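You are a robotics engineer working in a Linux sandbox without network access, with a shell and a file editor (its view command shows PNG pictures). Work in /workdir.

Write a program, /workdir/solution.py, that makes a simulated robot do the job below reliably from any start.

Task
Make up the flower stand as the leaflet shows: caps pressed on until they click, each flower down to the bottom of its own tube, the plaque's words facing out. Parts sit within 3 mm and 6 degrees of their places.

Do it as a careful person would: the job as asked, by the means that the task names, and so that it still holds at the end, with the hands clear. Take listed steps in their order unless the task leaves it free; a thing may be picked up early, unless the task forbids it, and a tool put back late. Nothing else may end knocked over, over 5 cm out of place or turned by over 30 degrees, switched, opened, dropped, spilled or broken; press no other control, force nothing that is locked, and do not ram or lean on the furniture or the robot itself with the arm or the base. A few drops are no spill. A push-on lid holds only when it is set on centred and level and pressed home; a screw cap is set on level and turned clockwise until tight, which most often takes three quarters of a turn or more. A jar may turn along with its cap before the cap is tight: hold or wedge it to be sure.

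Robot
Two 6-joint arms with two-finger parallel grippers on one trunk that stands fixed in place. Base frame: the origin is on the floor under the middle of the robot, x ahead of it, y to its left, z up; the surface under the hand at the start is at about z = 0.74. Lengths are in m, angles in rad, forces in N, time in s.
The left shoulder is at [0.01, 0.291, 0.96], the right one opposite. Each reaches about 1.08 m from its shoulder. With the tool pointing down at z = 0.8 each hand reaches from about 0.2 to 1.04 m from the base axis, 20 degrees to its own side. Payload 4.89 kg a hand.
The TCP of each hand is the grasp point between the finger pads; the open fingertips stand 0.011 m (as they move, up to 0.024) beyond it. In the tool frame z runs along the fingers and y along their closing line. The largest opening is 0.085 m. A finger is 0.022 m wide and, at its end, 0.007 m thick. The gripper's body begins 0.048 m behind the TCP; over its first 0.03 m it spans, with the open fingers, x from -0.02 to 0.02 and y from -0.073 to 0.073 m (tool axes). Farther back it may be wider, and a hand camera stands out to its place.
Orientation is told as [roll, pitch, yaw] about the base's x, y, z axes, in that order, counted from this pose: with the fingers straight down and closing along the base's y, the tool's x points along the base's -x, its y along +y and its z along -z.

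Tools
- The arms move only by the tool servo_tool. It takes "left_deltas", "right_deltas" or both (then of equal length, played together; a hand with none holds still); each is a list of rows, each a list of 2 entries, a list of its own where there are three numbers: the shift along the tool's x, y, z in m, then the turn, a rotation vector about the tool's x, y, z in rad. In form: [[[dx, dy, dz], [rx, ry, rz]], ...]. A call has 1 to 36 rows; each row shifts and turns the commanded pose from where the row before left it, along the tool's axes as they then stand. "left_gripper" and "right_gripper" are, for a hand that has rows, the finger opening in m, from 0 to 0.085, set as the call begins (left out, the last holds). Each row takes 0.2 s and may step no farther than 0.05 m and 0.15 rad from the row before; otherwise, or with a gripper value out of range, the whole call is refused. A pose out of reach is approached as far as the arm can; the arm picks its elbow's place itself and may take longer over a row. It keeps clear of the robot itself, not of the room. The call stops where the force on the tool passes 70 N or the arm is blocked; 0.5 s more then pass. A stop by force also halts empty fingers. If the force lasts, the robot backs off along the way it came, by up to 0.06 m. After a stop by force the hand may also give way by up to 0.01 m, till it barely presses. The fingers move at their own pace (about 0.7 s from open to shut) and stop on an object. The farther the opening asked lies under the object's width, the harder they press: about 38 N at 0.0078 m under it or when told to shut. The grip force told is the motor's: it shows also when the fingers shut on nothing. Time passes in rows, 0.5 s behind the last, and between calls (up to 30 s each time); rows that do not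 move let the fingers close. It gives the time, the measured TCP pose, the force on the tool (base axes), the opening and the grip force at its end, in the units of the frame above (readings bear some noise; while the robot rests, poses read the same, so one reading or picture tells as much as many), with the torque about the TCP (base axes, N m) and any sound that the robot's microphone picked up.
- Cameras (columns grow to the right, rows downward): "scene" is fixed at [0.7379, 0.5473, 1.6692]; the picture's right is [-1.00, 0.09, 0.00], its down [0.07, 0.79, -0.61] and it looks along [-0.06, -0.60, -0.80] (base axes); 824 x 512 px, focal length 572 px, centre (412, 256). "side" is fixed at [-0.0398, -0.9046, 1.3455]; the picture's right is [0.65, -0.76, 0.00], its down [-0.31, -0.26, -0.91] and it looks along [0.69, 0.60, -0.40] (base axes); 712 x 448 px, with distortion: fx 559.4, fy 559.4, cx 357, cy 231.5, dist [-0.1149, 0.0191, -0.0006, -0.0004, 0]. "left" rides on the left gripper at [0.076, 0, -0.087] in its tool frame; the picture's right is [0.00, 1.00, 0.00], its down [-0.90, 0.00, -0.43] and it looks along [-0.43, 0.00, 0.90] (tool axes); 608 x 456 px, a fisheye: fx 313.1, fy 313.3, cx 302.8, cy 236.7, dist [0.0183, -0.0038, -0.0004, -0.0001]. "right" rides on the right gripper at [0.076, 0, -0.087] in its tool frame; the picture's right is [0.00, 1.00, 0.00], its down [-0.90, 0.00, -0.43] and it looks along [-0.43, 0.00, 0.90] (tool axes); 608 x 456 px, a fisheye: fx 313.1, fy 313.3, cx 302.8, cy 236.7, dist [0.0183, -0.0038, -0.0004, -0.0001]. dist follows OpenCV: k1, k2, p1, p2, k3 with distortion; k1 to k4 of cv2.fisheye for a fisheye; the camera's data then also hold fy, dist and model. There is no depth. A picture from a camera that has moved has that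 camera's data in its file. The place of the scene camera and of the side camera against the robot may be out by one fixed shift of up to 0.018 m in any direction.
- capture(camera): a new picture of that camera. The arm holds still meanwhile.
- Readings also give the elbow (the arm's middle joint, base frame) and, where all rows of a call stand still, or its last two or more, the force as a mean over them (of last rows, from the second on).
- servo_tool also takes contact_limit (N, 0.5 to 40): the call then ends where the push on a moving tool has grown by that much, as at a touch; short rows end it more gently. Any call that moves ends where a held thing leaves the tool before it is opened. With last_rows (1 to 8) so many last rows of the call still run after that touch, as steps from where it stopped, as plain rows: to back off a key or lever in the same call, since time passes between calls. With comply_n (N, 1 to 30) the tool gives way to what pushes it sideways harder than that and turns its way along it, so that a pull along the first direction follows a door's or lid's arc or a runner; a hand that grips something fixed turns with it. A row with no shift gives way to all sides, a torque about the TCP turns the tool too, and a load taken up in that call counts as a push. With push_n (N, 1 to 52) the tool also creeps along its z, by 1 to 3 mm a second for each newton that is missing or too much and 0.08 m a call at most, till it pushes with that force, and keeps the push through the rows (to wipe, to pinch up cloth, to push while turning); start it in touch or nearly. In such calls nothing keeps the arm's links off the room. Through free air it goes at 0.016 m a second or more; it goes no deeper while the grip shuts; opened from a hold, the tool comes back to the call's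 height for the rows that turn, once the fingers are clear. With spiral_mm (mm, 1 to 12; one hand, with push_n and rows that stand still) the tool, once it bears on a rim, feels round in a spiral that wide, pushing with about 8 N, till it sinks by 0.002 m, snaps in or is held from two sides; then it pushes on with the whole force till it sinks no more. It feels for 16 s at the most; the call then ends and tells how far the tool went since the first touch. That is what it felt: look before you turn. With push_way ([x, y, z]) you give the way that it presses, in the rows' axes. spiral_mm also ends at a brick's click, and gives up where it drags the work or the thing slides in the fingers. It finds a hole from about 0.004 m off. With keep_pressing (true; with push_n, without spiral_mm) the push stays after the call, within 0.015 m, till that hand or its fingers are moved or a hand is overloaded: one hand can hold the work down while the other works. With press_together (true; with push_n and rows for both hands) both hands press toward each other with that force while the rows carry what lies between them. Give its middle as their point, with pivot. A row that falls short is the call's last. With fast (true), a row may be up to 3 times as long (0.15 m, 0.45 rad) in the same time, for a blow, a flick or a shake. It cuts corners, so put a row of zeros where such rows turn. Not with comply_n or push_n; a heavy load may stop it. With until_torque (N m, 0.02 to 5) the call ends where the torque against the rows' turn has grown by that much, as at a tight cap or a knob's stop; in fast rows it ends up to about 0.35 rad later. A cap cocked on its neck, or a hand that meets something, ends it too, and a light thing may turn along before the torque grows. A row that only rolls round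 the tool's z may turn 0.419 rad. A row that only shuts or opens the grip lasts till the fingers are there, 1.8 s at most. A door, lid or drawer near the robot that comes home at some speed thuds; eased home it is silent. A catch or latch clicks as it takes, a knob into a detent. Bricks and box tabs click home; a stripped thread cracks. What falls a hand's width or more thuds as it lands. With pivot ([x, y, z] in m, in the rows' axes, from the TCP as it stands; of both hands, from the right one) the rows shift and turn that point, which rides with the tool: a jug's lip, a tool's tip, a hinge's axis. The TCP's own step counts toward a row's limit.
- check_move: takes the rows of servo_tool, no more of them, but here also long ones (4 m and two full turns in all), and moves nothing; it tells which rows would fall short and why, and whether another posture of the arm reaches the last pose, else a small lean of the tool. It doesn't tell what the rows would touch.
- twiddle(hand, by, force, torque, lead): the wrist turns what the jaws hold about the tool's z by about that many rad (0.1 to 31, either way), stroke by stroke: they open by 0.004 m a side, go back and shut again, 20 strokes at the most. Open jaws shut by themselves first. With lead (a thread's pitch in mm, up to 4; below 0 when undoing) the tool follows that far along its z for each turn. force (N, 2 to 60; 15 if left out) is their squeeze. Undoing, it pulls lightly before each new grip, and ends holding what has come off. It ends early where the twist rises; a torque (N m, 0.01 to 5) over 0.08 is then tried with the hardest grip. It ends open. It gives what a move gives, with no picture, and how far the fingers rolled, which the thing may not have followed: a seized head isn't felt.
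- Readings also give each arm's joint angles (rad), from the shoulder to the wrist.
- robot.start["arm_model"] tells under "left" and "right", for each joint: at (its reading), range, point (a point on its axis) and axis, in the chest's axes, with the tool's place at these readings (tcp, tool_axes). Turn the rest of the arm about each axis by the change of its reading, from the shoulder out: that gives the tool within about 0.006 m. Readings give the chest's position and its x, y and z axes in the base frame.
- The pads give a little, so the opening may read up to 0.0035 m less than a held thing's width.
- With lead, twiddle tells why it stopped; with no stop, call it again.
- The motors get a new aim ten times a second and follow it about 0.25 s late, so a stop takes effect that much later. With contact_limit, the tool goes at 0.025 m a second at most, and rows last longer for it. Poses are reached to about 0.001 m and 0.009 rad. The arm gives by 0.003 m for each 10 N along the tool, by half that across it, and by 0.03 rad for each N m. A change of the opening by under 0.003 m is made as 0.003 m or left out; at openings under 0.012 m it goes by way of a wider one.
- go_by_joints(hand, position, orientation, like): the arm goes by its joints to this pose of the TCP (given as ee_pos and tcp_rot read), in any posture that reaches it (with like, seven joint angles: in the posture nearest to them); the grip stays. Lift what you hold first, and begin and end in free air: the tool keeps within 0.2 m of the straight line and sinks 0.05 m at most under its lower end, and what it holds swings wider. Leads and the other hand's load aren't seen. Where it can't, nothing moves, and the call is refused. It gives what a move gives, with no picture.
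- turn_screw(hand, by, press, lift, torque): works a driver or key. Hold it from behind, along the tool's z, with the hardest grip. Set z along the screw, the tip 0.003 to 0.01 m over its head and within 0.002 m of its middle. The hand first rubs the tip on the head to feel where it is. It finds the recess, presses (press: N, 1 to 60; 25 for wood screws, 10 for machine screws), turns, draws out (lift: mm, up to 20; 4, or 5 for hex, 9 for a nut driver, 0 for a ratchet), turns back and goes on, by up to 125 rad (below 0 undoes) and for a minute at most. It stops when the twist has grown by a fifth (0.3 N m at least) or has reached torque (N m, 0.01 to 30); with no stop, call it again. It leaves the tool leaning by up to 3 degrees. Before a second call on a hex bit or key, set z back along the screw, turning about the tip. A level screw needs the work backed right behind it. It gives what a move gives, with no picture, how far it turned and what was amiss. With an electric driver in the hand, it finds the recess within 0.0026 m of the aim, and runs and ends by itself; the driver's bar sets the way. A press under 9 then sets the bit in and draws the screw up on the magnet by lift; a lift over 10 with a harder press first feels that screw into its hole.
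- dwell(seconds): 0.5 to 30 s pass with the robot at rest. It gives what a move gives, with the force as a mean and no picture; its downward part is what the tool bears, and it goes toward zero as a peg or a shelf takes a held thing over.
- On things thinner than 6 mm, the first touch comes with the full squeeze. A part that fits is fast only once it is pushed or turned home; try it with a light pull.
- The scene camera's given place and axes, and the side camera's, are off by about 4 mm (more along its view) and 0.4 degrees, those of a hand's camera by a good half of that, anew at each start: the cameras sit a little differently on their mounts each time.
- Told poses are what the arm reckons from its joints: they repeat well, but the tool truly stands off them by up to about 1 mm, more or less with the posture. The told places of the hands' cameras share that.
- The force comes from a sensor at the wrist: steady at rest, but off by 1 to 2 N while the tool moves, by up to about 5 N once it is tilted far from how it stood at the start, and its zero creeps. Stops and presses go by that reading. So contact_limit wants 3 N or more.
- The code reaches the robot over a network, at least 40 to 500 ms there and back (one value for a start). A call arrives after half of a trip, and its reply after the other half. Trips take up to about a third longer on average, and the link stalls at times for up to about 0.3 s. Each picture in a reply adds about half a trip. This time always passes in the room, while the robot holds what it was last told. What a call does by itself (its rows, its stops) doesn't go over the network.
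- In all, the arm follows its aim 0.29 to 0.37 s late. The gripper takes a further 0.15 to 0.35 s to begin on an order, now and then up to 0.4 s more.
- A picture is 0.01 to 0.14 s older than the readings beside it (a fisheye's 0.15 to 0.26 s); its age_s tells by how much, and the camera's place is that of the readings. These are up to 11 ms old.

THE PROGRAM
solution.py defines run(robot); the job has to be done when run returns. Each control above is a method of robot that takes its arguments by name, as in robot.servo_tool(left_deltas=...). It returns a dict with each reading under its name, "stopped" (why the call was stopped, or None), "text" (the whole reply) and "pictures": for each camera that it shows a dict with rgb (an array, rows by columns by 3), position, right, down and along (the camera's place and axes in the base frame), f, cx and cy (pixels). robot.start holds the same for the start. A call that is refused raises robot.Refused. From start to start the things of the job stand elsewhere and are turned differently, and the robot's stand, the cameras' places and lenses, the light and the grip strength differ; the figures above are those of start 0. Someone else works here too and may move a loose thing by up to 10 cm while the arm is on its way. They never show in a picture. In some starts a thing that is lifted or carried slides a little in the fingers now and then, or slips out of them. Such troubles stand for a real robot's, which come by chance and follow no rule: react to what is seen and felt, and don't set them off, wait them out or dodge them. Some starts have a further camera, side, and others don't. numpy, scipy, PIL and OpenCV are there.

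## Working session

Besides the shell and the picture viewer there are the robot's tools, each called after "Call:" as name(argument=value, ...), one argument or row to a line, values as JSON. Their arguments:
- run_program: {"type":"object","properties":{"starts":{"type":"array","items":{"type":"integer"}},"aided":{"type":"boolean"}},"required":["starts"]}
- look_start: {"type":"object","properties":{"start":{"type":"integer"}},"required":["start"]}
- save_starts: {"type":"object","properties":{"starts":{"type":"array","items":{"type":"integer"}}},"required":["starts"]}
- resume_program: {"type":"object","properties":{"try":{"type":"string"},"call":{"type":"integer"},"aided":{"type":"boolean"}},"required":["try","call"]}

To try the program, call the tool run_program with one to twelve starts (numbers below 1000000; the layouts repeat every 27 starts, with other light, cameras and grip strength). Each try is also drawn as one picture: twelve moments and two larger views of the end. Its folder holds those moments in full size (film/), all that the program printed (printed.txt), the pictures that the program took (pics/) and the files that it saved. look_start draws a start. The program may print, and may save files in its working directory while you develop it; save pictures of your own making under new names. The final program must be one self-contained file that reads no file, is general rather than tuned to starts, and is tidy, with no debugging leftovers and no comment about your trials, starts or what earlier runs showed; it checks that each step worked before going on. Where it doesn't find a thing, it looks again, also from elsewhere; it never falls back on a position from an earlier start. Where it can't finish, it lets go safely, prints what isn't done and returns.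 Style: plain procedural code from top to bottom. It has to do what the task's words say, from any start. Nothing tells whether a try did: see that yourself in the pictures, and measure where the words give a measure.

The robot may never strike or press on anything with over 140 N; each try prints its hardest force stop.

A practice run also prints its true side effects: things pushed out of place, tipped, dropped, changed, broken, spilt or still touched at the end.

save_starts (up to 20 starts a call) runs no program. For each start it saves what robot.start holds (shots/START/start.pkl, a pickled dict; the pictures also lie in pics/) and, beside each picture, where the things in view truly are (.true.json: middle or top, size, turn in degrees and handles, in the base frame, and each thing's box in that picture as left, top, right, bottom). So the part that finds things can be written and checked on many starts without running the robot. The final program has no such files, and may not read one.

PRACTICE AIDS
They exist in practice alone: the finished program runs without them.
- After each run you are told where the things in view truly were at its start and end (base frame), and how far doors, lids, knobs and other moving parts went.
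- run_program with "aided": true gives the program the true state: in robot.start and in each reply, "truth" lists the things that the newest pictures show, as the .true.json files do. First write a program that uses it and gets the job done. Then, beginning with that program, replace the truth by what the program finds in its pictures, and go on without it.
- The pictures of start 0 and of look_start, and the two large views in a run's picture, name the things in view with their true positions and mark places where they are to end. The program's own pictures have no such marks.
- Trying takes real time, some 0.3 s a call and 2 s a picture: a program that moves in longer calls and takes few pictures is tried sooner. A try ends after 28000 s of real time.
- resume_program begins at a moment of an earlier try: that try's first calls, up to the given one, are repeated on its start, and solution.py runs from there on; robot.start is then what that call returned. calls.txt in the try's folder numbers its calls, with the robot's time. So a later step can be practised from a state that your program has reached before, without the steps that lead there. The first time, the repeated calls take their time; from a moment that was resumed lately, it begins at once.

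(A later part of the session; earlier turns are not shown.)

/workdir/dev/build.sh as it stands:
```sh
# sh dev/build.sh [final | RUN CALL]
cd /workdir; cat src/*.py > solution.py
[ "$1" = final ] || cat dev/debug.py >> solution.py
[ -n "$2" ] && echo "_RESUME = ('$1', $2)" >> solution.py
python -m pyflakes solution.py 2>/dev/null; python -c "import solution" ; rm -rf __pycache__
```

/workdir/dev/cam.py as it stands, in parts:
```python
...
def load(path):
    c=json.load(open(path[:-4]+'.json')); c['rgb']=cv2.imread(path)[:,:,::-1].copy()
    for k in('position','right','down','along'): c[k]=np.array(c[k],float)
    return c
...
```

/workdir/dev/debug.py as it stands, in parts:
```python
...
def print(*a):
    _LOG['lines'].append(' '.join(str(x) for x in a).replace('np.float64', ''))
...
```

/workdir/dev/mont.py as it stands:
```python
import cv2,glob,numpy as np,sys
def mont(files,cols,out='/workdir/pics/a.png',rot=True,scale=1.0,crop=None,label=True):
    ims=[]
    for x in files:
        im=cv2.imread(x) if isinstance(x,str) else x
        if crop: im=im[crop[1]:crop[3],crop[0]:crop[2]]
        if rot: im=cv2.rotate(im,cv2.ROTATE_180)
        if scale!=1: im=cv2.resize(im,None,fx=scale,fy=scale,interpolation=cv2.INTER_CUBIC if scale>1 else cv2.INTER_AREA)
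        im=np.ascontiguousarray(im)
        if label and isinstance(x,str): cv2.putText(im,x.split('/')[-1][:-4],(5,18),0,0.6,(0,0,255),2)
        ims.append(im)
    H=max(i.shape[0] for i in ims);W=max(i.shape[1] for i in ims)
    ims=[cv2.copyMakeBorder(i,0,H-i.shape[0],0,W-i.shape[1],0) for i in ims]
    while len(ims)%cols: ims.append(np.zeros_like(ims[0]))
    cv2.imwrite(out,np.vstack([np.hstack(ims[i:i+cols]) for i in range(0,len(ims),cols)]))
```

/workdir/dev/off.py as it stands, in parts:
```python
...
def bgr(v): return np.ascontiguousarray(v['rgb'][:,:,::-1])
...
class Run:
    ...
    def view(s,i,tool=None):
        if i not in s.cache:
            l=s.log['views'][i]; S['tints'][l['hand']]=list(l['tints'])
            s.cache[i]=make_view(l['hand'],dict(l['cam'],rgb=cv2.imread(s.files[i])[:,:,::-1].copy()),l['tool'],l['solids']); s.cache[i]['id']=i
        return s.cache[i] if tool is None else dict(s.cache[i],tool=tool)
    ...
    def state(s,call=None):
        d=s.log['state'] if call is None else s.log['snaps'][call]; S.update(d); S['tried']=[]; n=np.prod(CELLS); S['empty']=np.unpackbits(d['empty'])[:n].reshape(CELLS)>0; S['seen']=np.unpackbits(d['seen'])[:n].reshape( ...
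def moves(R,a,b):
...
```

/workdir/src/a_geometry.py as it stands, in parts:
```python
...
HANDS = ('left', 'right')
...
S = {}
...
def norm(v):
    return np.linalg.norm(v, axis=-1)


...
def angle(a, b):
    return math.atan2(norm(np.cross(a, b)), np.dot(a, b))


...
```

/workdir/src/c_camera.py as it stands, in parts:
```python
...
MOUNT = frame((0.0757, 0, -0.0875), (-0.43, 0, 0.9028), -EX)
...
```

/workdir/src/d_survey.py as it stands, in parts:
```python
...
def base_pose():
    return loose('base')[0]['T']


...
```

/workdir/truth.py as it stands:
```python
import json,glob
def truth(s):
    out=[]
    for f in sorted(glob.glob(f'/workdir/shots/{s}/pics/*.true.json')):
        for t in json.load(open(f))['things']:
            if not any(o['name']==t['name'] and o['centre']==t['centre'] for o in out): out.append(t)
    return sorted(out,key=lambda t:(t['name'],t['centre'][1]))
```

```bash
cd /workdir; sh dev/build.sh; cat dev/off.py; ls runs | tail -30; ls runs/043_start38 runs/043_start38/film; ls shots/11 shots/11/pics shots/14/pics
```

```text
import sys,glob,pickle,time,json; sys.path.insert(0,'/workdir'); sys.path.insert(0,'/workdir/dev')
for _f in sorted(glob.glob('/workdir/src/*.py')): exec(compile(open(_f).read(),_f,'exec'),globals())
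from truth import truth
from mont import mont
np.set_printoptions(suppress=True,precision=2,linewidth=200)
def told(c):
    return frame(c['position'],c['along'],c['down'])
def reset():
    S.clear(); S['mount']={h:np.eye(4) for h in HANDS}; S['tints']={h:[] for h in HANDS}
def logviews(run):
    reset(); LOG,tr=pickle.load(open(run+'/log.pkl','rb'))
    f=[x for x in sorted(glob.glob(run+'/pics/*.png')) if '/000' not in x]; V=[]
    off={h:np.mean([l['tcp'][:3,3]-(told(l['cam'])@inv(MOUNT))[:3,3] for l in LOG if l['hand']==h],0) for h in HANDS}
    for l,x in zip(LOG,f):
        l['cam']['rgb']=cv2.imread(x)[:,:,::-1].copy(); T=shift(*off[l['hand']])@told(l['cam'])@inv(MOUNT)
        v=make_view(l['hand'],l['cam'],T,[(T,hand_boxes(0.085)[:-1])]); v['tag']=l['tag']; V.append(v)
    return V
def fileview(x,w=0.085):
    c=json.load(open(x[:-4]+'.json')); c['rgb']=cv2.imread(x)[:,:,::-1].copy(); T=told(c)@inv(MOUNT)
    return make_view('left' if 'left' in x else 'right',c,T,[(T,hand_boxes(w)[:-1])])
PAL={'grey':(170,150,150),'table':(200,200,200),'paper':(255,255,255),'slate':(200,120,60),'warm':(60,180,230),'walnut':(20,50,110),'glass':(200,255,150),'rubber':(0,160,0),'stem':(0,255,0),'rose':(0,100,255),'daisy':(255,0,200),'gerbera':(120,0,255),'carnation':(0,220,180)}
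def labels(v):
    im=np.zeros_like(v['rgb']); im[colour_mask(v,'usable')>0]=(90,90,90)
    for n,c in PAL.items(): im[colour_mask(v,n)>0]=c
    return im
def bgr(v): return np.ascontiguousarray(v['rgb'][:,:,::-1])
def overlay(v,items,zoom=3,size=160,centre=None,solids=()):
    im=cv2.resize((255*(bgr(v)/255.)**0.75).astype(np.uint8),None,fx=zoom,fy=zoom,interpolation=cv2.INTER_CUBIC)
    for kind,T in items:
        r=find_edges(v,SHAPES[kind],T,1.5,False,solids)
        if not len(r): continue
        for p,ok in zip(project(v,r[:,:3]),np.abs(r[:,6])<r[:,7]): cv2.circle(im,tuple(((p+.5)*zoom-.5).round().astype(int).tolist()),1,(0,255,255) if ok else (0,0,255),-1)
    if size is None: return im
    c=project(v,np.array(items[0][1][:3,3] if centre is None else centre,float))*zoom
    return cv2.getRectSubPix(im,(int(size*zoom),int(size*zoom)),tuple(map(float,c)))
class Run:
    def __init__(s,run):
        s.run=glob.glob('/workdir/runs/'+run+'*')[0]; s.log=pickle.load(open(s.run+'/log.pkl','rb')); s.cache={}
        s.files=sorted([x for x in glob.glob(s.run+'/pics/*.png') if not x.split('/')[-1].startswith('000_')],key=lambda x:int(x.split('/')[-1].split('_')[0])); reset(); S['mount']=s.log['state']['mount']
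    def view(s,i,tool=None):
        if i not in s.cache:
            l=s.log['views'][i]; S['tints'][l['hand']]=list(l['tints'])
            s.cache[i]=make_view(l['hand'],dict(l['cam'],rgb=cv2.imread(s.files[i])[:,:,::-1].copy()),l['tool'],l['solids']); s.cache[i]['id']=i
        return s.cache[i] if tool is None else dict(s.cache[i],tool=tool)
    def fits(s,line,kind=None): return [f for f in s.log['fits'] if f['line']==line and kind in(None,f['kind'])]
    def views(s,f): S['mount']=dict(f['mount']); return [s.view(*a) for a in f['views']]
    def show(s,f,zoom=2,size=240,key='T',centre=None):
        return [overlay(v,[(f['kind'],f[key])],zoom,size,centre,f['solids']) for v in s.views(f)]
    def state(s,call=None):
        d=s.log['state'] if call is None else s.log['snaps'][call]; S.update(d); S['tried']=[]; n=np.prod(CELLS); S['empty']=np.unpackbits(d['empty'])[:n].reshape(CELLS)>0; S['seen']=np.unpackbits(d['seen'])[:n].reshape(CELLS)*2; gather_obstacles()
def moves(R,a,b):
    for m in R.log['moves']:
        if a<=m['line']<=b:
            S['reading']=m['r']
            for h in HANDS:
                if m['rows'][h]:
                    M=measured(h); D=inv(m['aim'][h])@M
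                    print(m['call'],'L%d'%m['line'],h[0],m['rows'][h],M[:3,3].round(4)*1e3,'miss',((M-m['aim'][h])[:3,3]*1e3).round(1),(rotvec(D)*1e3).round(),'F',reading(h,'force'),'w%.1f'%(opening(h)*1e3),m['opts'] or '',(m['r']['stopped'] or '')[:150])
039_start3
040_start16
041_start28
041_start29
041_start35
041_start37
041_start39
041_start41
041_start42
041_start45
042_start43
042_start46
042_start47
042_start48
042_start49
042_start50
042_start62
042_start66
043_start30
043_start31
043_start32
043_start33
043_start34
043_start36
043_start38
043_start40
043_start51
043_start53
043_start75
043_start93
runs/043_start38:
calls.txt
film
film.png
log.pkl
log.txt
pics
printed.txt
solution.py

runs/043_start38/film:
00_0s.png
01_52s.png
02_129s.png
03_220s.png
04_356s.png
05_516s.png
06_797s.png
07_1092s.png
08_1343s.png
09_1575s.png
10_1946s.png
11_2239s.png
shots/11:
pics
start.pkl

shots/11/pics:
000_left.json
000_left.png
000_left.true.json
000_right.json
000_right.png
000_right.true.json
000_scene.json
000_scene.png
000_scene.true.json
000_side.json
000_side.png
000_side.true.json

shots/14/pics:
000_left.json
000_left.png
000_left.true.json
000_right.json
000_right.png
000_right.true.json
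000_scene.json
000_scene.png
000_scene.true.json
000_side.json
000_side.png
000_side.true.json
```

```bash
cd /workdir; grep -v "  base \[" runs/043_start33/log.txt | sed 's/  */ /g' | cut -c1-110 | awk '/FILL 12/,0' | head -90
```

```text
203 FILL 12 gerbera call 602 t 978
204 short 3.6 5 [-0.3, 0.3, 0.8]
205 look gerbera 0.96 [1.1 2.2]
206 plan right 2.29 [ 0.621 -0.548 0.775] 20 0.029 [0. 0. 1.]
207 there 68 0.73
208 grip 4.8 4.2
209 put 60 29
210 no watcher
212 mate 0.0 [-0.0, 0.0]
213 measure 0.63 [-3.6 0.1 -0.6] [-1.000e-01 -1.016e+02 -0.000e+00]
215 mate 0.0 [-0.0, 0.0]
216 measure 0.64 [-7. -0. 3.] [-0.7 30.7 0. ]
217 lower True 118.6 [2.0, 2.0, -0.5] 4.8
219 mate 0.0 [-0.0, 0.0]
220 measure 0.68 [ 2.6 -0.1 -5.4] [ 1.1 -1.5 0. ]
221 lower True 109.6 [1.9, 2.4, -0.1] 4.4
223 mate 0.0 [-0.0, 0.0]
224 measure 0.56 [12.3 -0.3 1. ] [ 2.5 -205.3 0.3]
225 lower True 103.5 [2.5, 3.2, -0.2] 4.4
227 mate 0.0 [-0.0, 0.0]
228 measure 0.48 [-25.9 0.4 5.7] [ -3.4 194.7 -0.2]
229 lower True 68.0 [2.3, 2.7, -0.4] 4.4
231 mate 0.0 [-0.0, 0.0]
232 measure 0.55 [ 0.3 -0.3 0. ] [ 1. 10.5 -0. ]
233 lower True 65.5 [2.0, 2.1, -0.1] 4.4
235 mate 0.0 [-0.0, 0.0]
236 measure 0.58 [-0. -0.2 -7.7] [ 1.9 -96.9 0.1]
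237 lower True 58.0 [2.1, 2.7, -0.7] 4.4
239 mate 0.0 [-0.0, 0.0]
240 measure 0.56 [-16.2 -0.5 2.6] [ 3.4 107.3 -0.4]
241 lower True 54.7 [1.9, 2.4, -0.4] 4.4
242 TROUBLE the gerbera does not go in
243 put down [0.463 0.005 0.822] 16
244 short 3.1 2 [-0.5, 0.9, 0.5]
245 base found 0.91
246 missing []
247 FILL 12 gerbera call 715 t 1158
248 short 3.7 5 [-1.3, 0.6, 1.3]
249 look gerbera 0.94 [0.4 6.6]
250 plan right 2.27 [0.484 0.021 0.775] 20 0.029 [0. 0. 1.]
251 there 68 0.77
252 grip 4.8 4.4
253 put 60 28
254 no watcher
256 mate 0.0 [-0.0, -0.0]
257 measure 0.63 [-3.3 0.2 -0.7] [ -2.1 -93.2 -0.1]
259 mate 0.0 [-0.0, -0.0]
260 measure 0.64 [-21.8 -0.1 10.6] [-1.000e-01 2.014e+02 4.000e-01]
261 lower True 113.1 [1.4, 1.7, 0.4] 4.8
263 mate 0.0 [-0.0, -0.0]
264 measure 0.57 [0.1 0.1 0. ] [-0.9 2.3 0. ]
265 lower True 110.4 [1.6, 2.0, 0.0] 4.4
267 mate 0.0 [-0.0, -0.0]
268 measure 0.67 [-22.9 -0.2 0.2] [ 0.9 89.2 0.3]
269 lower True 65.4 [1.7, 1.8, 0.9] 4.4
271 mate 0.0 [-0.0, -0.0]
272 measure 0.7 [ 4.3 -0.2 -4.5] [ 0. 15.4 0. ]
273 lower True 59.0 [1.9, 1.7, 0.7] 4.4
275 mate 0.0 [-0.0, -0.0]
276 measure 0.8 [-16.7 -0.1 -9.9] [ 0. 77.3 0.2]
277 lower True 44.5 [1.6, 2.0, 0.5] 4.4
279 mate 0.0 [-0.0, -0.0]
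280 measure 0.73 [ 12.1 -0.2 -10.6] [ 1.000e-01 -1.176e+02 -2.000e-01]
281 lower True 40.4 [1.6, 2.2, 0.5] 4.4
283 mate 0.0 [-0.0, -0.0]
284 measure 0.69 [-33.1 -0.3 11.2] [1.600e+00 2.093e+02 2.000e-01]
285 lower True 40.2 [1.3, 1.5, 0.5] 4.4
286 TROUBLE the gerbera does not go in
287 put down [0.441 0.011 0.818] 42
288 base found 0.95
289 missing []
290 FILL 12 gerbera call 821 t 1341
291 short 3.4 4 [-1.2, 0.2, 0.6]
292 look gerbera 0.93 [1.7 4.1]
293 plan right 2.29 [0.477 0.055 0.775] 20 0.029 [0. 0. 1.]
294 there 68 0.73
295 grip 4.8 4.3
296 put 60 29
298 mate 0.85 [0.4, -0.4]
299 measure 0.92 [ 1.4 -0. -1.3] [ 1.2 -12.5 -0. ]
301 mate 0.87 [0.3, -0.2]
302 measure 0.9 [-0.3 -0.2 1.1] [ 0.6 1.2 -0. ]
303 lower False 28.5 [-1.7, 0.0, -2.4] 4.8
305 bloom 2 0.87 -1.0
306 FILL 13 rose call 864 t 1411
307 look rose 0.93 [ 2.1 19.5]
308 plan right 1.98 [ 0.437 -0.297 0.771] 23 0.029 [0. 0. 1.]
309 there 72 0.94
310 grip 4.8 4.5
311 put 60 14
```

```bash
cd /workdir; cat > /tmp/a.py <<'E'
exec(open('/workdir/dev/off.py').read())
R=Run('043_start33')
moves(R,200,212)
R.state(602)
print(base_pose().round(3))
for h in HANDS: print(h, S['aim'][h].round(2))
E
python /tmp/a.py; grep -c "no watcher" runs/04[123]*/log.txt
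```

```text
598 L200 l 8 [ 674.5 -233.9  886.6] miss [ 1.1 -0.3 14. ] [ -6. -12.  -2.] F [-1.6, -0.3, 23.4] w30.0 {'contact_limit': 25} 
599 L201 l 1 [ 674.5 -233.8  887. ] miss [ 1.1 -0.2 14.4] [ -6. -12.  -2.] F [-0.9, 0.1, 0.2] w43.3 {'left_gripper': 0.043} 
600 L201 l 5 [ 674.2 -221.9  915.5] miss [ 0.7 -0.2 -0.5] [ 1. -3. -4.] F [-1.3, 0.4, 0.7] w43.7  
604 L204 l 24 [ 337.   558.6 1098.7] miss [-3.  -1.4 -1.3] [ 2. -0. -5.] F [-0.3, 0.3, 0.8] w43.7  
605 L205 l 2 [ 339.8  560.5 1100. ] miss [-0.2  0.5  0. ] [-0.  1.  3.] F [-0.9, 0.2, 0.8] w43.7  
606 L205 l 1 [ 339.7  560.5 1099.9] miss [-0.3  0.5 -0.1] [2. 1. 3.] F [-0.8, 0.0, 0.9] w85.0 {'left_gripper': 0.085} 
608 L205 r 23 [ 674.9 -521.2  843.6] miss [ 0.4 -0.4 -0.3] [ 5. -3. -5.] F [0.3, 0.8, 1.9] w85.0  
611 L205 r 5 [ 568.3 -575.5  844.7] miss [ 0.7 -0.2  0.8] [ 3. -3. -5.] F [0.7, 1.1, 1.4] w85.0  
614 L205 r 3 [ 621.9 -548.   844.3] miss [0.8 0.1 0.4] [ 5. -3. -5.] F [0.0, 0.8, 1.6] w85.0  
616 L207 r 1 [ 621.9 -548.1  844.3] miss [ 0.8 -0.   0.4] [ 5. -3. -5.] F [-0.1, 0.8, 1.5] w0.0 {'right_gripper': 0.0} 
617 L207 r 1 [ 621.9 -548.1  844.3] miss [ 0.8 -0.   0.4] [ 5. -3. -5.] F [0.1, 0.9, 1.7] w28.9 {'right_gripper': 0.029} 
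619 L207 r 2 [ 621.7 -548.1  814.4] miss [ 0.9 -0.6 -0.2] [ 5. -1. -5.] F [0.1, 1.2, 1.8] w28.9  
620 L207 r 2 [ 621.6 -548.1  814.4] miss [ 0.8 -0.6 -0.2] [ 5. -1. -5.] F [0.1, 1.0, 1.9] w28.9  
621 L207 r 3 [ 620.9 -547.7  815.4] miss [ 0.1 -0.2  0.8] [-1.  3. -3.] F [0.5, 1.1, 1.5] w28.9  
622 L207 r 9 [ 620.8 -547.4  774.2] miss [0.  0.1 0.4] [-1.  3. -3.] F [0.5, 1.1, 2.0] w28.9 {'contact_limit': 5} 
624 L208 r 1 [ 620.8 -547.4  774.2] miss [0.  0.1 0.4] [-1.  3. -3.] F [0.4, 1.1, 2.2] w10.0 {'right_gripper': 0.01} 
625 L208 r 1 [ 620.8 -547.4  774.2] miss [0.  0.1 0.4] [-1.  3. -3.] F [0.4, 1.4, 2.1] w4.8 {'right_gripper': 0.0047} 
626 L208 r 2 [ 620.8 -547.4  774.2] miss [0.  0.1 0.4] [-1.  3. -3.] F [0.7, 1.2, 2.0] w4.8  
627 L209 r 10 [ 621.  -546.5  824.3] miss [0.2 1.  0.5] [-1.  3. -3.] F [0.7, 1.0, 0.7] w4.8 {'contact_limit': 10} 
629 L210 r 28 [ 672.9 -162.1 1002. ] miss [-1.1  1.1  1. ] [ 2.  2. -0.] F [2.3, 1.8, 0.1] w4.8  
[[-0.01  1.    0.    0.67]
 [-1.   -0.01 -0.   -0.15]
 [ 0.    0.    1.    0.76]
 [ 0.    0.    0.    1.  ]]
left [[ 0.01  1.   -0.    0.67]
 [ 0.96 -0.01 -0.27 -0.22]
 [-0.27 -0.   -0.96  0.92]
 [ 0.    0.    0.    1.  ]]
right [[-0.7  -0.34  0.62  0.56]
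 [-0.26  0.94  0.23 -0.28]
 [-0.66  0.   -0.75  0.99]
 [ 0.    0.    0.    1.  ]]
runs/041_start28/log.txt:0
runs/041_start29/log.txt:0
runs/041_start35/log.txt:0
runs/041_start37/log.txt:0
runs/041_start39/log.txt:0
runs/041_start41/log.txt:0
runs/041_start42/log.txt:0
runs/041_start45/log.txt:0
runs/042_start43/log.txt:0
runs/042_start46/log.txt:0
runs/042_start47/log.txt:0
runs/042_start48/log.txt:0
runs/042_start49/log.txt:0
runs/042_start50/log.txt:0
runs/042_start62/log.txt:0
runs/042_start66/log.txt:0
runs/043_start30/log.txt:0
runs/043_start31/log.txt:0
runs/043_start32/log.txt:0
runs/043_start33/log.txt:2
runs/043_start34/log.txt:0
runs/043_start36/log.txt:0
runs/043_start38/log.txt:0
runs/043_start40/log.txt:0
runs/043_start51/log.txt:0
runs/043_start53/log.txt:0
runs/043_start75/log.txt:1
runs/043_start93/log.txt:0
```

```bash
cd /workdir; cat > /tmp/a.py <<'E'
exec(open('/workdir/dev/off.py').read())
R=Run('043_start33')
for call,mv in ((602,629),(821,None)):
    R.state(call)
    ms=[m for m in R.log['moves'] if m['call']>call]
    for m in ms[:24]:
        print(m['call'],m['line'],m['rows'],[ (h,m['aim'][h][:3,3].round(3), m['aim'][h][:3,2].round(2)) for h in HANDS])
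E
python /tmp/a.py | cut -c1-220; sed -n 628,634p runs/043_start33/calls.txt | cut -c1-200; grep -n -B3 -A8 "no watcher" runs/043_start75/log.txt | cut -c1-120
```

```text
604 204 {'left': 24, 'right': 0} [('left', array([0.34, 0.56, 1.1 ]), array([-0., -0., -1.])), ('right', array([ 0.56, -0.28,  0.99]), array([ 0.62,  0.23, -0.75]))]
605 205 {'left': 2, 'right': 0} [('left', array([0.34, 0.56, 1.1 ]), array([-0., -0., -1.])), ('right', array([ 0.56, -0.28,  0.99]), array([ 0.62,  0.23, -0.75]))]
606 205 {'left': 1, 'right': 0} [('left', array([0.34, 0.56, 1.1 ]), array([-0., -0., -1.])), ('right', array([ 0.56, -0.28,  0.99]), array([ 0.62,  0.23, -0.75]))]
608 205 {'left': 0, 'right': 23} [('left', array([0.34, 0.56, 1.1 ]), array([-0., -0., -1.])), ('right', array([ 0.68, -0.52,  0.84]), array([ 0.16, -0.31, -0.94]))]
611 205 {'left': 0, 'right': 5} [('left', array([0.34, 0.56, 1.1 ]), array([-0., -0., -1.])), ('right', array([ 0.57, -0.57,  0.84]), array([ 0.16, -0.31, -0.94]))]
614 205 {'left': 0, 'right': 3} [('left', array([0.34, 0.56, 1.1 ]), array([-0., -0., -1.])), ('right', array([ 0.62, -0.55,  0.84]), array([ 0.16, -0.31, -0.94]))]
616 207 {'left': 0, 'right': 1} [('left', array([0.34, 0.56, 1.1 ]), array([-0., -0., -1.])), ('right', array([ 0.62, -0.55,  0.84]), array([ 0.16, -0.31, -0.94]))]
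617 207 {'left': 0, 'right': 1} [('left', array([0.34, 0.56, 1.1 ]), array([-0., -0., -1.])), ('right', array([ 0.62, -0.55,  0.84]), array([ 0.16, -0.31, -0.94]))]
619 207 {'left': 0, 'right': 2} [('left', array([0.34, 0.56, 1.1 ]), array([-0., -0., -1.])), ('right', array([ 0.62, -0.55,  0.81]), array([ 0.16, -0.31, -0.94]))]
620 207 {'left': 0, 'right': 2} [('left', array([0.34, 0.56, 1.1 ]), array([-0., -0., -1.])), ('right', array([ 0.62, -0.55,  0.81]), array([ 0.16, -0.31, -0.94]))]
621 207 {'left': 0, 'right': 3} [('left', array([0.34, 0.56, 1.1 ]), array([-0., -0., -1.])), ('right', array([ 0.62, -0.55,  0.81]), array([ 0.16, -0.31, -0.94]))]
622 207 {'left': 0, 'right': 9} [('left', array([0.34, 0.56, 1.1 ]), array([-0., -0., -1.])), ('right', array([ 0.62, -0.55,  0.77]), array([ 0.16, -0.31, -0.94]))]
624 208 {'left': 0, 'right': 1} [('left', array([0.34, 0.56, 1.1 ]), array([-0., -0., -1.])), ('right', array([ 0.62, -0.55,  0.77]), array([ 0.16, -0.31, -0.94]))]
625 208 {'left': 0, 'right': 1} [('left', array([0.34, 0.56, 1.1 ]), array([-0., -0., -1.])), ('right', array([ 0.62, -0.55,  0.77]), array([ 0.16, -0.31, -0.94]))]
626 208 {'left': 0, 'right': 2} [('left', array([0.34, 0.56, 1.1 ]), array([-0., -0., -1.])), ('right', array([ 0.62, -0.55,  0.77]), array([ 0.16, -0.31, -0.94]))]
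627 209 {'left': 0, 'right': 10} [('left', array([0.34, 0.56, 1.1 ]), array([-0., -0., -1.])), ('right', array([ 0.62, -0.55,  0.82]), array([ 0.16, -0.31, -0.94]))]
629 210 {'left': 0, 'right': 28} [('left', array([0.34, 0.56, 1.1 ]), array([-0., -0., -1.])), ('right', array([ 0.67, -0.16,  1.  ]), array([-0.01, -0.87, -0.5 ]))]
632 214 {'left': 0, 'right': 3} [('left', array([0.34, 0.56, 1.1 ]), array([-0., -0., -1.])), ('right', array([ 0.67, -0.15,  1.  ]), array([-0.01, -0.91, -0.41]))]
633 214 {'left': 0, 'right': 4} [('left', array([0.34, 0.56, 1.1 ]), array([-0., -0., -1.])), ('right', array([ 0.67, -0.15,  0.98]), array([-0.01, -0.91, -0.41]))]
636 217 {'left': 0, 'right': 2} [('left', array([0.34, 0.56, 1.1 ]), array([-0., -0., -1.])), ('right', array([ 0.67, -0.14,  0.98]), array([-0.01, -0.9 , -0.43]))]
637 217 {'left': 0, 'right': 3} [('left', array([0.34, 0.56, 1.1 ]), array([-0., -0., -1.])), ('right', array([ 0.67, -0.14,  0.98]), array([-0.01, -0.9 , -0.43]))]
638 217 {'left': 0, 'right': 30} [('left', array([0.34, 0.56, 1.1 ]), array([-0., -0., -1.])), ('right', array([ 0.67, -0.14,  0.89]), array([-0.01, -0.9 , -0.43]))]
639 218 {'left': 0, 'right': 2} [('left', array([0.34, 0.56, 1.1 ]), array([-0., -0., -1.])), ('right', array([ 0.67, -0.14,  0.98]), array([-0.01, -0.9 , -0.43]))]
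640 218 {'left': 0, 'right': 1} [('left', array([0.34, 0.56, 1.1 ]), array([-0., -0., -1.])), ('right', array([ 0.67, -0.14,  0.98]), array([-0.01, -0.9 , -0.43]))]
823 291 {'left': 15, 'right': 0} [('left', array([0.34, 0.56, 1.1 ]), array([ 0.,  0., -1.])), ('right', array([ 0.44, -0.16,  1.07]), array([ 0.,  0., -1.]))]
824 292 {'left': 2, 'right': 0} [('left', array([0.34, 0.56, 1.1 ]), array([ 0.,  0., -1.])), ('right', array([ 0.44, -0.16,  1.07]), array([ 0.,  0., -1.]))]
826 292 {'left': 0, 'right': 18} [('left', array([0.34, 0.56, 1.1 ]), array([ 0.,  0., -1.])), ('right', array([0.5 , 0.11, 0.84]), array([ 0.33, -0.12, -0.94]))]
829 292 {'left': 0, 'right': 5} [('left', array([0.34, 0.56, 1.1 ]), array([ 0.,  0., -1.])), ('right', array([ 0.46, -0.  ,  0.84]), array([ 0.33, -0.12, -0.94]))]
832 292 {'left': 0, 'right': 3} [('left', array([0.34, 0.56, 1.1 ]), array([ 0.,  0., -1.])), ('right', array([0.48, 0.05, 0.84]), array([ 0.33, -0.12, -0.94]))]
834 294 {'left': 0, 'right': 1} [('left', array([0.34, 0.56, 1.1 ]), array([ 0.,  0., -1.])), ('right', array([0.48, 0.05, 0.84]), array([ 0.33, -0.12, -0.94]))]
835 294 {'left': 0, 'right': 1} [('left', array([0.34, 0.56, 1.1 ]), array([ 0.,  0., -1.])), ('right', array([0.48, 0.05, 0.84]), array([ 0.33, -0.12, -0.94]))]
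837 294 {'left': 0, 'right': 3} [('left', array([0.34, 0.56, 1.1 ]), array([ 0.,  0., -1.])), ('right', array([0.48, 0.06, 0.81]), array([ 0.33, -0.12, -0.94]))]
838 294 {'left': 0, 'right': 2} [('left', array([0.34, 0.56, 1.1 ]), array([ 0.,  0., -1.])), ('right', array([0.48, 0.06, 0.81]), array([ 0.33, -0.12, -0.94]))]
839 294 {'left': 0, 'right': 3} [('left', array([0.34, 0.56, 1.1 ]), array([ 0.,  0., -1.])), ('right', array([0.48, 0.06, 0.81]), array([ 0.33, -0.12, -0.94]))]
840 294 {'left': 0, 'right': 8} [('left', array([0.34, 0.56, 1.1 ]), array([ 0.,  0., -1.])), ('right', array([0.48, 0.06, 0.78]), array([ 0.33, -0.12, -0.94]))]
842 295 {'left': 0, 'right': 1} [('left', array([0.34, 0.56, 1.1 ]), array([ 0.,  0., -1.])), ('right', array([0.48, 0.06, 0.78]), array([ 0.33, -0.12, -0.94]))]
843 295 {'left': 0, 'right': 1} [('left', array([0.34, 0.56, 1.1 ]), array([ 0.,  0., -1.])), ('right', array([0.48, 0.06, 0.78]), array([ 0.33, -0.12, -0.94]))]
844 295 {'left': 0, 'right': 2} [('left', array([0.34, 0.56, 1.1 ]), array([ 0.,  0., -1.])), ('right', array([0.48, 0.06, 0.78]), array([ 0.33, -0.12, -0.94]))]
845 296 {'left': 0, 'right': 10} [('left', array([0.34, 0.56, 1.1 ]), array([ 0.,  0., -1.])), ('right', array([0.48, 0.06, 0.82]), array([ 0.33, -0.12, -0.94]))]
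847 297 {'left': 0, 'right': 28} [('left', array([0.34, 0.56, 1.1 ]), array([ 0.,  0., -1.])), ('right', array([ 0.68, -0.19,  1.  ]), array([-0.6 ,  0.62, -0.5 ]))]
849 297 {'left': 28, 'right': 0} [('left', array([ 0.73, -0.08,  0.99]), array([-0.33, -0.58, -0.75])), ('right', array([ 0.68, -0.19,  1.  ]), array([-0.6 ,  0.62, -0.5 ]))]
852 300 {'left': 0, 'right': 2} [('left', array([ 0.73, -0.08,  0.99]), array([-0.33, -0.58, -0.75])), ('right', array([ 0.68, -0.19,  1.  ]), array([-0.61,  0.63, -0.49]))]
853 300 {'left': 0, 'right': 4} [('left', array([ 0.73, -0.08,  0.99]), array([-0.33, -0.58, -0.75])), ('right', array([ 0.68, -0.19,  0.98]), array([-0.61,  0.63, -0.49]))]
856 303 {'left': 0, 'right': 2} [('left', array([ 0.73, -0.08,  0.99]), array([-0.33, -0.58, -0.75])), ('right', array([ 0.68, -0.19,  0.98]), array([-0.61,  0.62, -0.49]))]
857 303 {'left': 0, 'right': 3} [('left', array([ 0.73, -0.08,  0.99]), array([-0.33, -0.58, -0.75])), ('right', array([ 0.68, -0.19,  0.98]), array([-0.61,  0.62, -0.49]))]
858 303 {'left': 0, 'right': 3} [('left', array([ 0.73, -0.08,  0.99]), array([-0.33, -0.58, -0.75])), ('right', array([ 0.68, -0.19,  0.98]), array([-0.61,  0.62, -0.49]))]
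859 303 {'left': 0, 'right': 31} [('left', array([ 0.73, -0.08,  0.99]), array([-0.33, -0.58, -0.75])), ('right', array([ 0.68, -0.19,  0.89]), array([-0.61,  0.62, -0.49]))]
861 304 {'left': 0, 'right': 1} [('left', array([ 0.73, -0.08,  0.99]), array([-0.33, -0.58, -0.75])), ('right', array([ 0.68, -0.19,  0.89]), array([-0.61,  0.62, -0.49]))]
628 1017.0 s check_move
629 1023.4 s servo_tool
630 1024.6 s capture
631 1024.9 s capture
632 1027.4 s servo_tool
633 1029.1 s servo_tool
634 1029.4 s capture
213-212   there 68 0.68
214-213   grip 4.4 6.4
215-214   put 60 29
216:215   no watcher
217-216   base [((0.9), [0.1, -0.5, 1.0]), ((0.0), [0.0, -0.0, 0.0])]
218-217   mate 0.77 [0.2, 0.1]
219-218   measure 0.54 [-10.2  -0.1  -6. ] [0.7 6.9 0. ]
220-219   base [((0.91), [0.1, -0.5, 1.1]), ((0.0), [0.0, -0.0, 0.0])]
221-220   mate 0.77 [0.2, 0.1]
222-221   measure 0.53 [-23.4   0.    9.8] [ 0.000e+00  2.087e+02 -1.000e-01]
223-222   lower True 73.7 [-3.0, -0.4, 0.8] 4.4
224-223   base [((0.81), [0.2, -0.5, 0.9]), ((0.0), [0.0, -0.0, 0.0])]
```

```bash
cd /workdir; cat > /tmp/a.py <<'E'
exec(open('/workdir/dev/off.py').read())
import os
ims=[]
for s in (11,14):
    for c in ('scene','side'):
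        f='shots/%d/pics/000_%s.png'%(s,c)
        if not os.path.exists(f): continue
        t=json.load(open(f[:-4]+'.true.json'))
        im=cv2.imread(f)
        things=t if isinstance(t,list) else t.get('things',t)
        for x in things:
            if 'carn' in json.dumps(x): print(s,c,x)
        ims.append(im)
for i,im in enumerate(ims): print(im.shape)
mont(ims,2)
E
cat dev/mont.py; python /tmp/a.py
```

```text
import cv2,glob,numpy as np,sys
def mont(files,cols,out='/workdir/pics/a.png',rot=True,scale=1.0,crop=None,label=True):
    ims=[]
    for x in files:
        im=cv2.imread(x) if isinstance(x,str) else x
        if crop: im=im[crop[1]:crop[3],crop[0]:crop[2]]
        if rot: im=cv2.rotate(im,cv2.ROTATE_180)
        if scale!=1: im=cv2.resize(im,None,fx=scale,fy=scale,interpolation=cv2.INTER_CUBIC if scale>1 else cv2.INTER_AREA)
        im=np.ascontiguousarray(im)
        if label and isinstance(x,str): cv2.putText(im,x.split('/')[-1][:-4],(5,18),0,0.6,(0,0,255),2)
        ims.append(im)
    H=max(i.shape[0] for i in ims);W=max(i.shape[1] for i in ims)
    ims=[cv2.copyMakeBorder(i,0,H-i.shape[0],0,W-i.shape[1],0) for i in ims]
    while len(ims)%cols: ims.append(np.zeros_like(ims[0]))
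    cv2.imwrite(out,np.vstack([np.hstack(ims[i:i+cols]) for i in range(0,len(ims),cols)]))
11 scene {'name': 'short carnation', 'centre': [1.106, -0.082, 0.755], 'size': [0.051, 0.051, 0.219], 'yaw': 139.0, 'tilt': 84, 'foot_top_z': [0.708, 0.801]}
11 side {'name': 'short carnation', 'centre': [1.106, -0.082, 0.755], 'size': [0.051, 0.051, 0.219], 'yaw': 139.0, 'tilt': 84, 'foot_top_z': [0.708, 0.801], 'box': [436, 225, 460, 255]}
14 scene {'name': 'short carnation', 'centre': [1.08, -0.227, 0.834], 'size': [0.051, 0.051, 0.219], 'yaw': -53.0, 'tilt': 142, 'foot_top_z': [0.726, 0.941], 'box': [187, 189, 208, 201]}
14 side {'name': 'short carnation', 'centre': [1.08, -0.227, 0.834], 'size': [0.051, 0.051, 0.219], 'yaw': -53.0, 'tilt': 142, 'foot_top_z': [0.726, 0.941]}
(512, 824, 3)
(448, 712, 3)
(512, 824, 3)
(448, 712, 3)
```

View /workdir/pics/a.png

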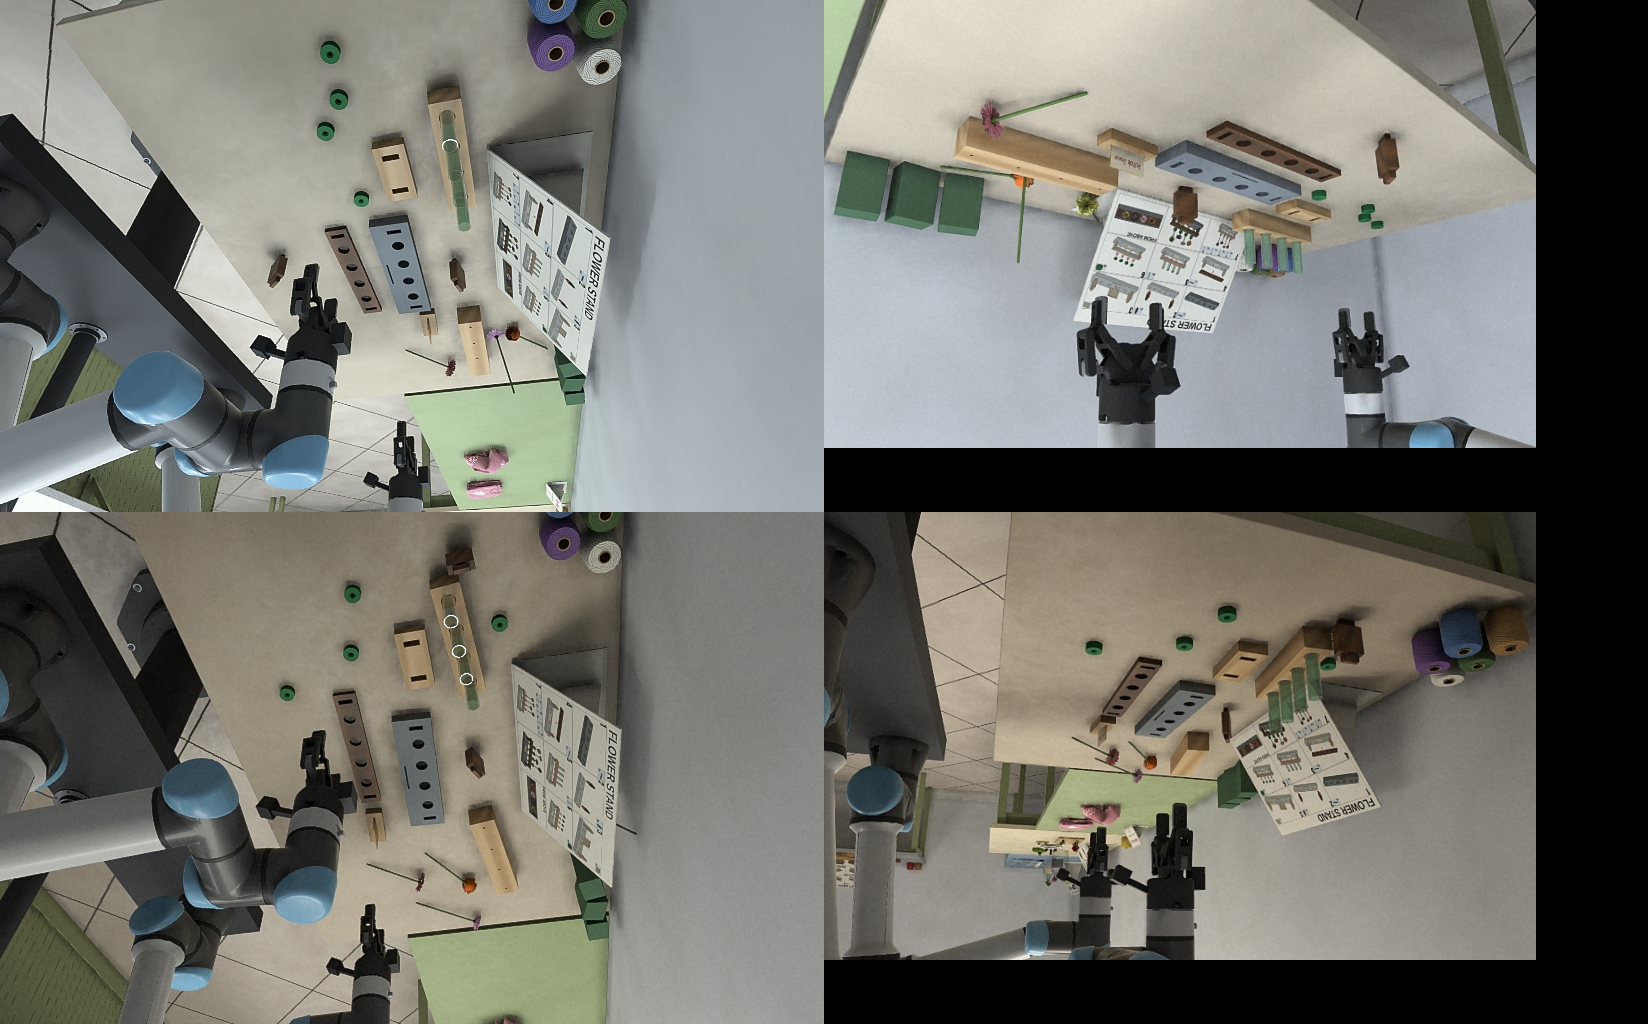

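```bash
cd /workdir; cat > /tmp/a.py <<'E'
exec(open('/workdir/dev/off.py').read())
ims=[]
for run,spot in (('043_start38',(1.04,-0.14,0.765)),('041_start41',(1.02,-0.24,0.77))):
    R=Run(run); R.state()
    spot=np.array(spot)
    c=[]
    for i,l in enumerate(R.log['views']):
        eye=(l['tool']@MOUNT)[:3,3]; al=(l['tool']@MOUNT)[:3,2]
        if angle(al,spot-eye)<0.7 and eye[1]<spot[1]-0.05: c.append((round(norm(eye-spot),3),i,eye.round(2)))
    c.sort(key=lambda x:x[0]); print(run,c[:14])
    seen=[]
    for d,i,eye in c:
        if all(norm(eye-e)>0.05 for e in seen):
            seen.append(eye); im=bgr(R.view(i)); im=(255*(im/255.)**0.7).astype(np.uint8); ims.append(im); print(i)
        if len(seen)==3: break
    for t in S['things']:
        if t['kind'] in ('leaflet','backdrop','carnation'): print(t['kind'],t['T'].round(3))
mont(ims,3)
E
python /tmp/a.py
```

```text
043_start38 [(np.float64(0.311), 187, array([ 0.82, -0.35,  0.83])), (np.float64(0.318), 172, array([ 1.02, -0.45,  0.84])), (np.float64(0.324), 184, array([ 0.81, -0.29,  0.93])), (np.float64(0.329), 170, array([ 1.05, -0.42,  0.94])), (np.float64(0.34), 171, array([ 1.02, -0.45,  0.91])), (np.float64(0.352), 169, array([ 0.99, -0.47,  0.89])), (np.float64(0.366), 186, array([ 0.82, -0.35,  0.97])), (np.float64(0.376), 185, array([ 0.84, -0.41,  0.93])), (np.float64(0.382), 283, array([ 0.99, -0.49,  0.92])), (np.float64(0.383), 235, array([ 0.98, -0.49,  0.92])), (np.float64(0.383), 259, array([ 0.98, -0.49,  0.92])), (np.float64(0.383), 307, array([ 0.98, -0.49,  0.92])), (np.float64(0.384), 18, array([ 0.98, -0.49,  0.92])), (np.float64(0.384), 211, array([ 0.98, -0.49,  0.92]))]
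187
172
184
leaflet [[-0.03  0.87  0.5   1.04]
 [-1.   -0.03 -0.01  0.1 ]
 [ 0.   -0.5   0.87  0.88]
 [ 0.    0.    0.    1.  ]]
backdrop [[ 0.    1.    0.    0.96]
 [-1.    0.    0.    0.1 ]
 [ 0.   -0.    1.    0.75]
 [ 0.    0.    0.    1.  ]]
carnation [[-0.19  0.66 -0.73  1.18]
 [-0.17 -0.75 -0.64 -0.02]
 [-0.97  0.    0.26  0.74]
 [ 0.    0.    0.    1.  ]]
041_start41 [(np.float64(0.244), 269, array([ 0.97, -0.35,  0.98])), (np.float64(0.245), 23, array([ 0.97, -0.35,  0.98])), (np.float64(0.245), 241, array([ 0.97, -0.35,  0.98])), (np.float64(0.245), 297, array([ 0.97, -0.35,  0.98])), (np.float64(0.245), 325, array([ 0.97, -0.35,  0.98])), (np.float64(0.245), 353, array([ 0.97, -0.35,  0.98])), (np.float64(0.246), 213, array([ 0.97, -0.35,  0.98])), (np.float64(0.258), 240, array([ 0.99, -0.45,  0.92])), (np.float64(0.258), 268, array([ 0.99, -0.45,  0.92])), (np.float64(0.258), 324, array([ 0.99, -0.45,  0.92])), (np.float64(0.258), 352, array([ 0.99, -0.45,  0.92])), (np.float64(0.259), 22, array([ 1.  , -0.45,  0.92])), (np.float64(0.259), 212, array([ 0.99, -0.45,  0.92])), (np.float64(0.259), 296, array([ 0.99, -0.45,  0.92]))]
269
240
327
leaflet [[-0.01  0.87  0.5   1.  ]
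 [-1.   -0.01 -0.01 -0.06]
 [ 0.   -0.5   0.87  0.88]
 [ 0.    0.    0.    1.  ]]
backdrop [[ 0.    1.    0.    0.93]
 [-1.    0.    0.   -0.06]
 [ 0.   -0.    1.    0.75]
 [ 0.    0.    0.    1.  ]]
carnation [[ 0.77  0.2  -0.61  1.15]
 [ 0.16 -0.98 -0.13 -0.21]
 [-0.62 -0.   -0.78  0.92]
 [ 0.    0.    0.    1.  ]]
```

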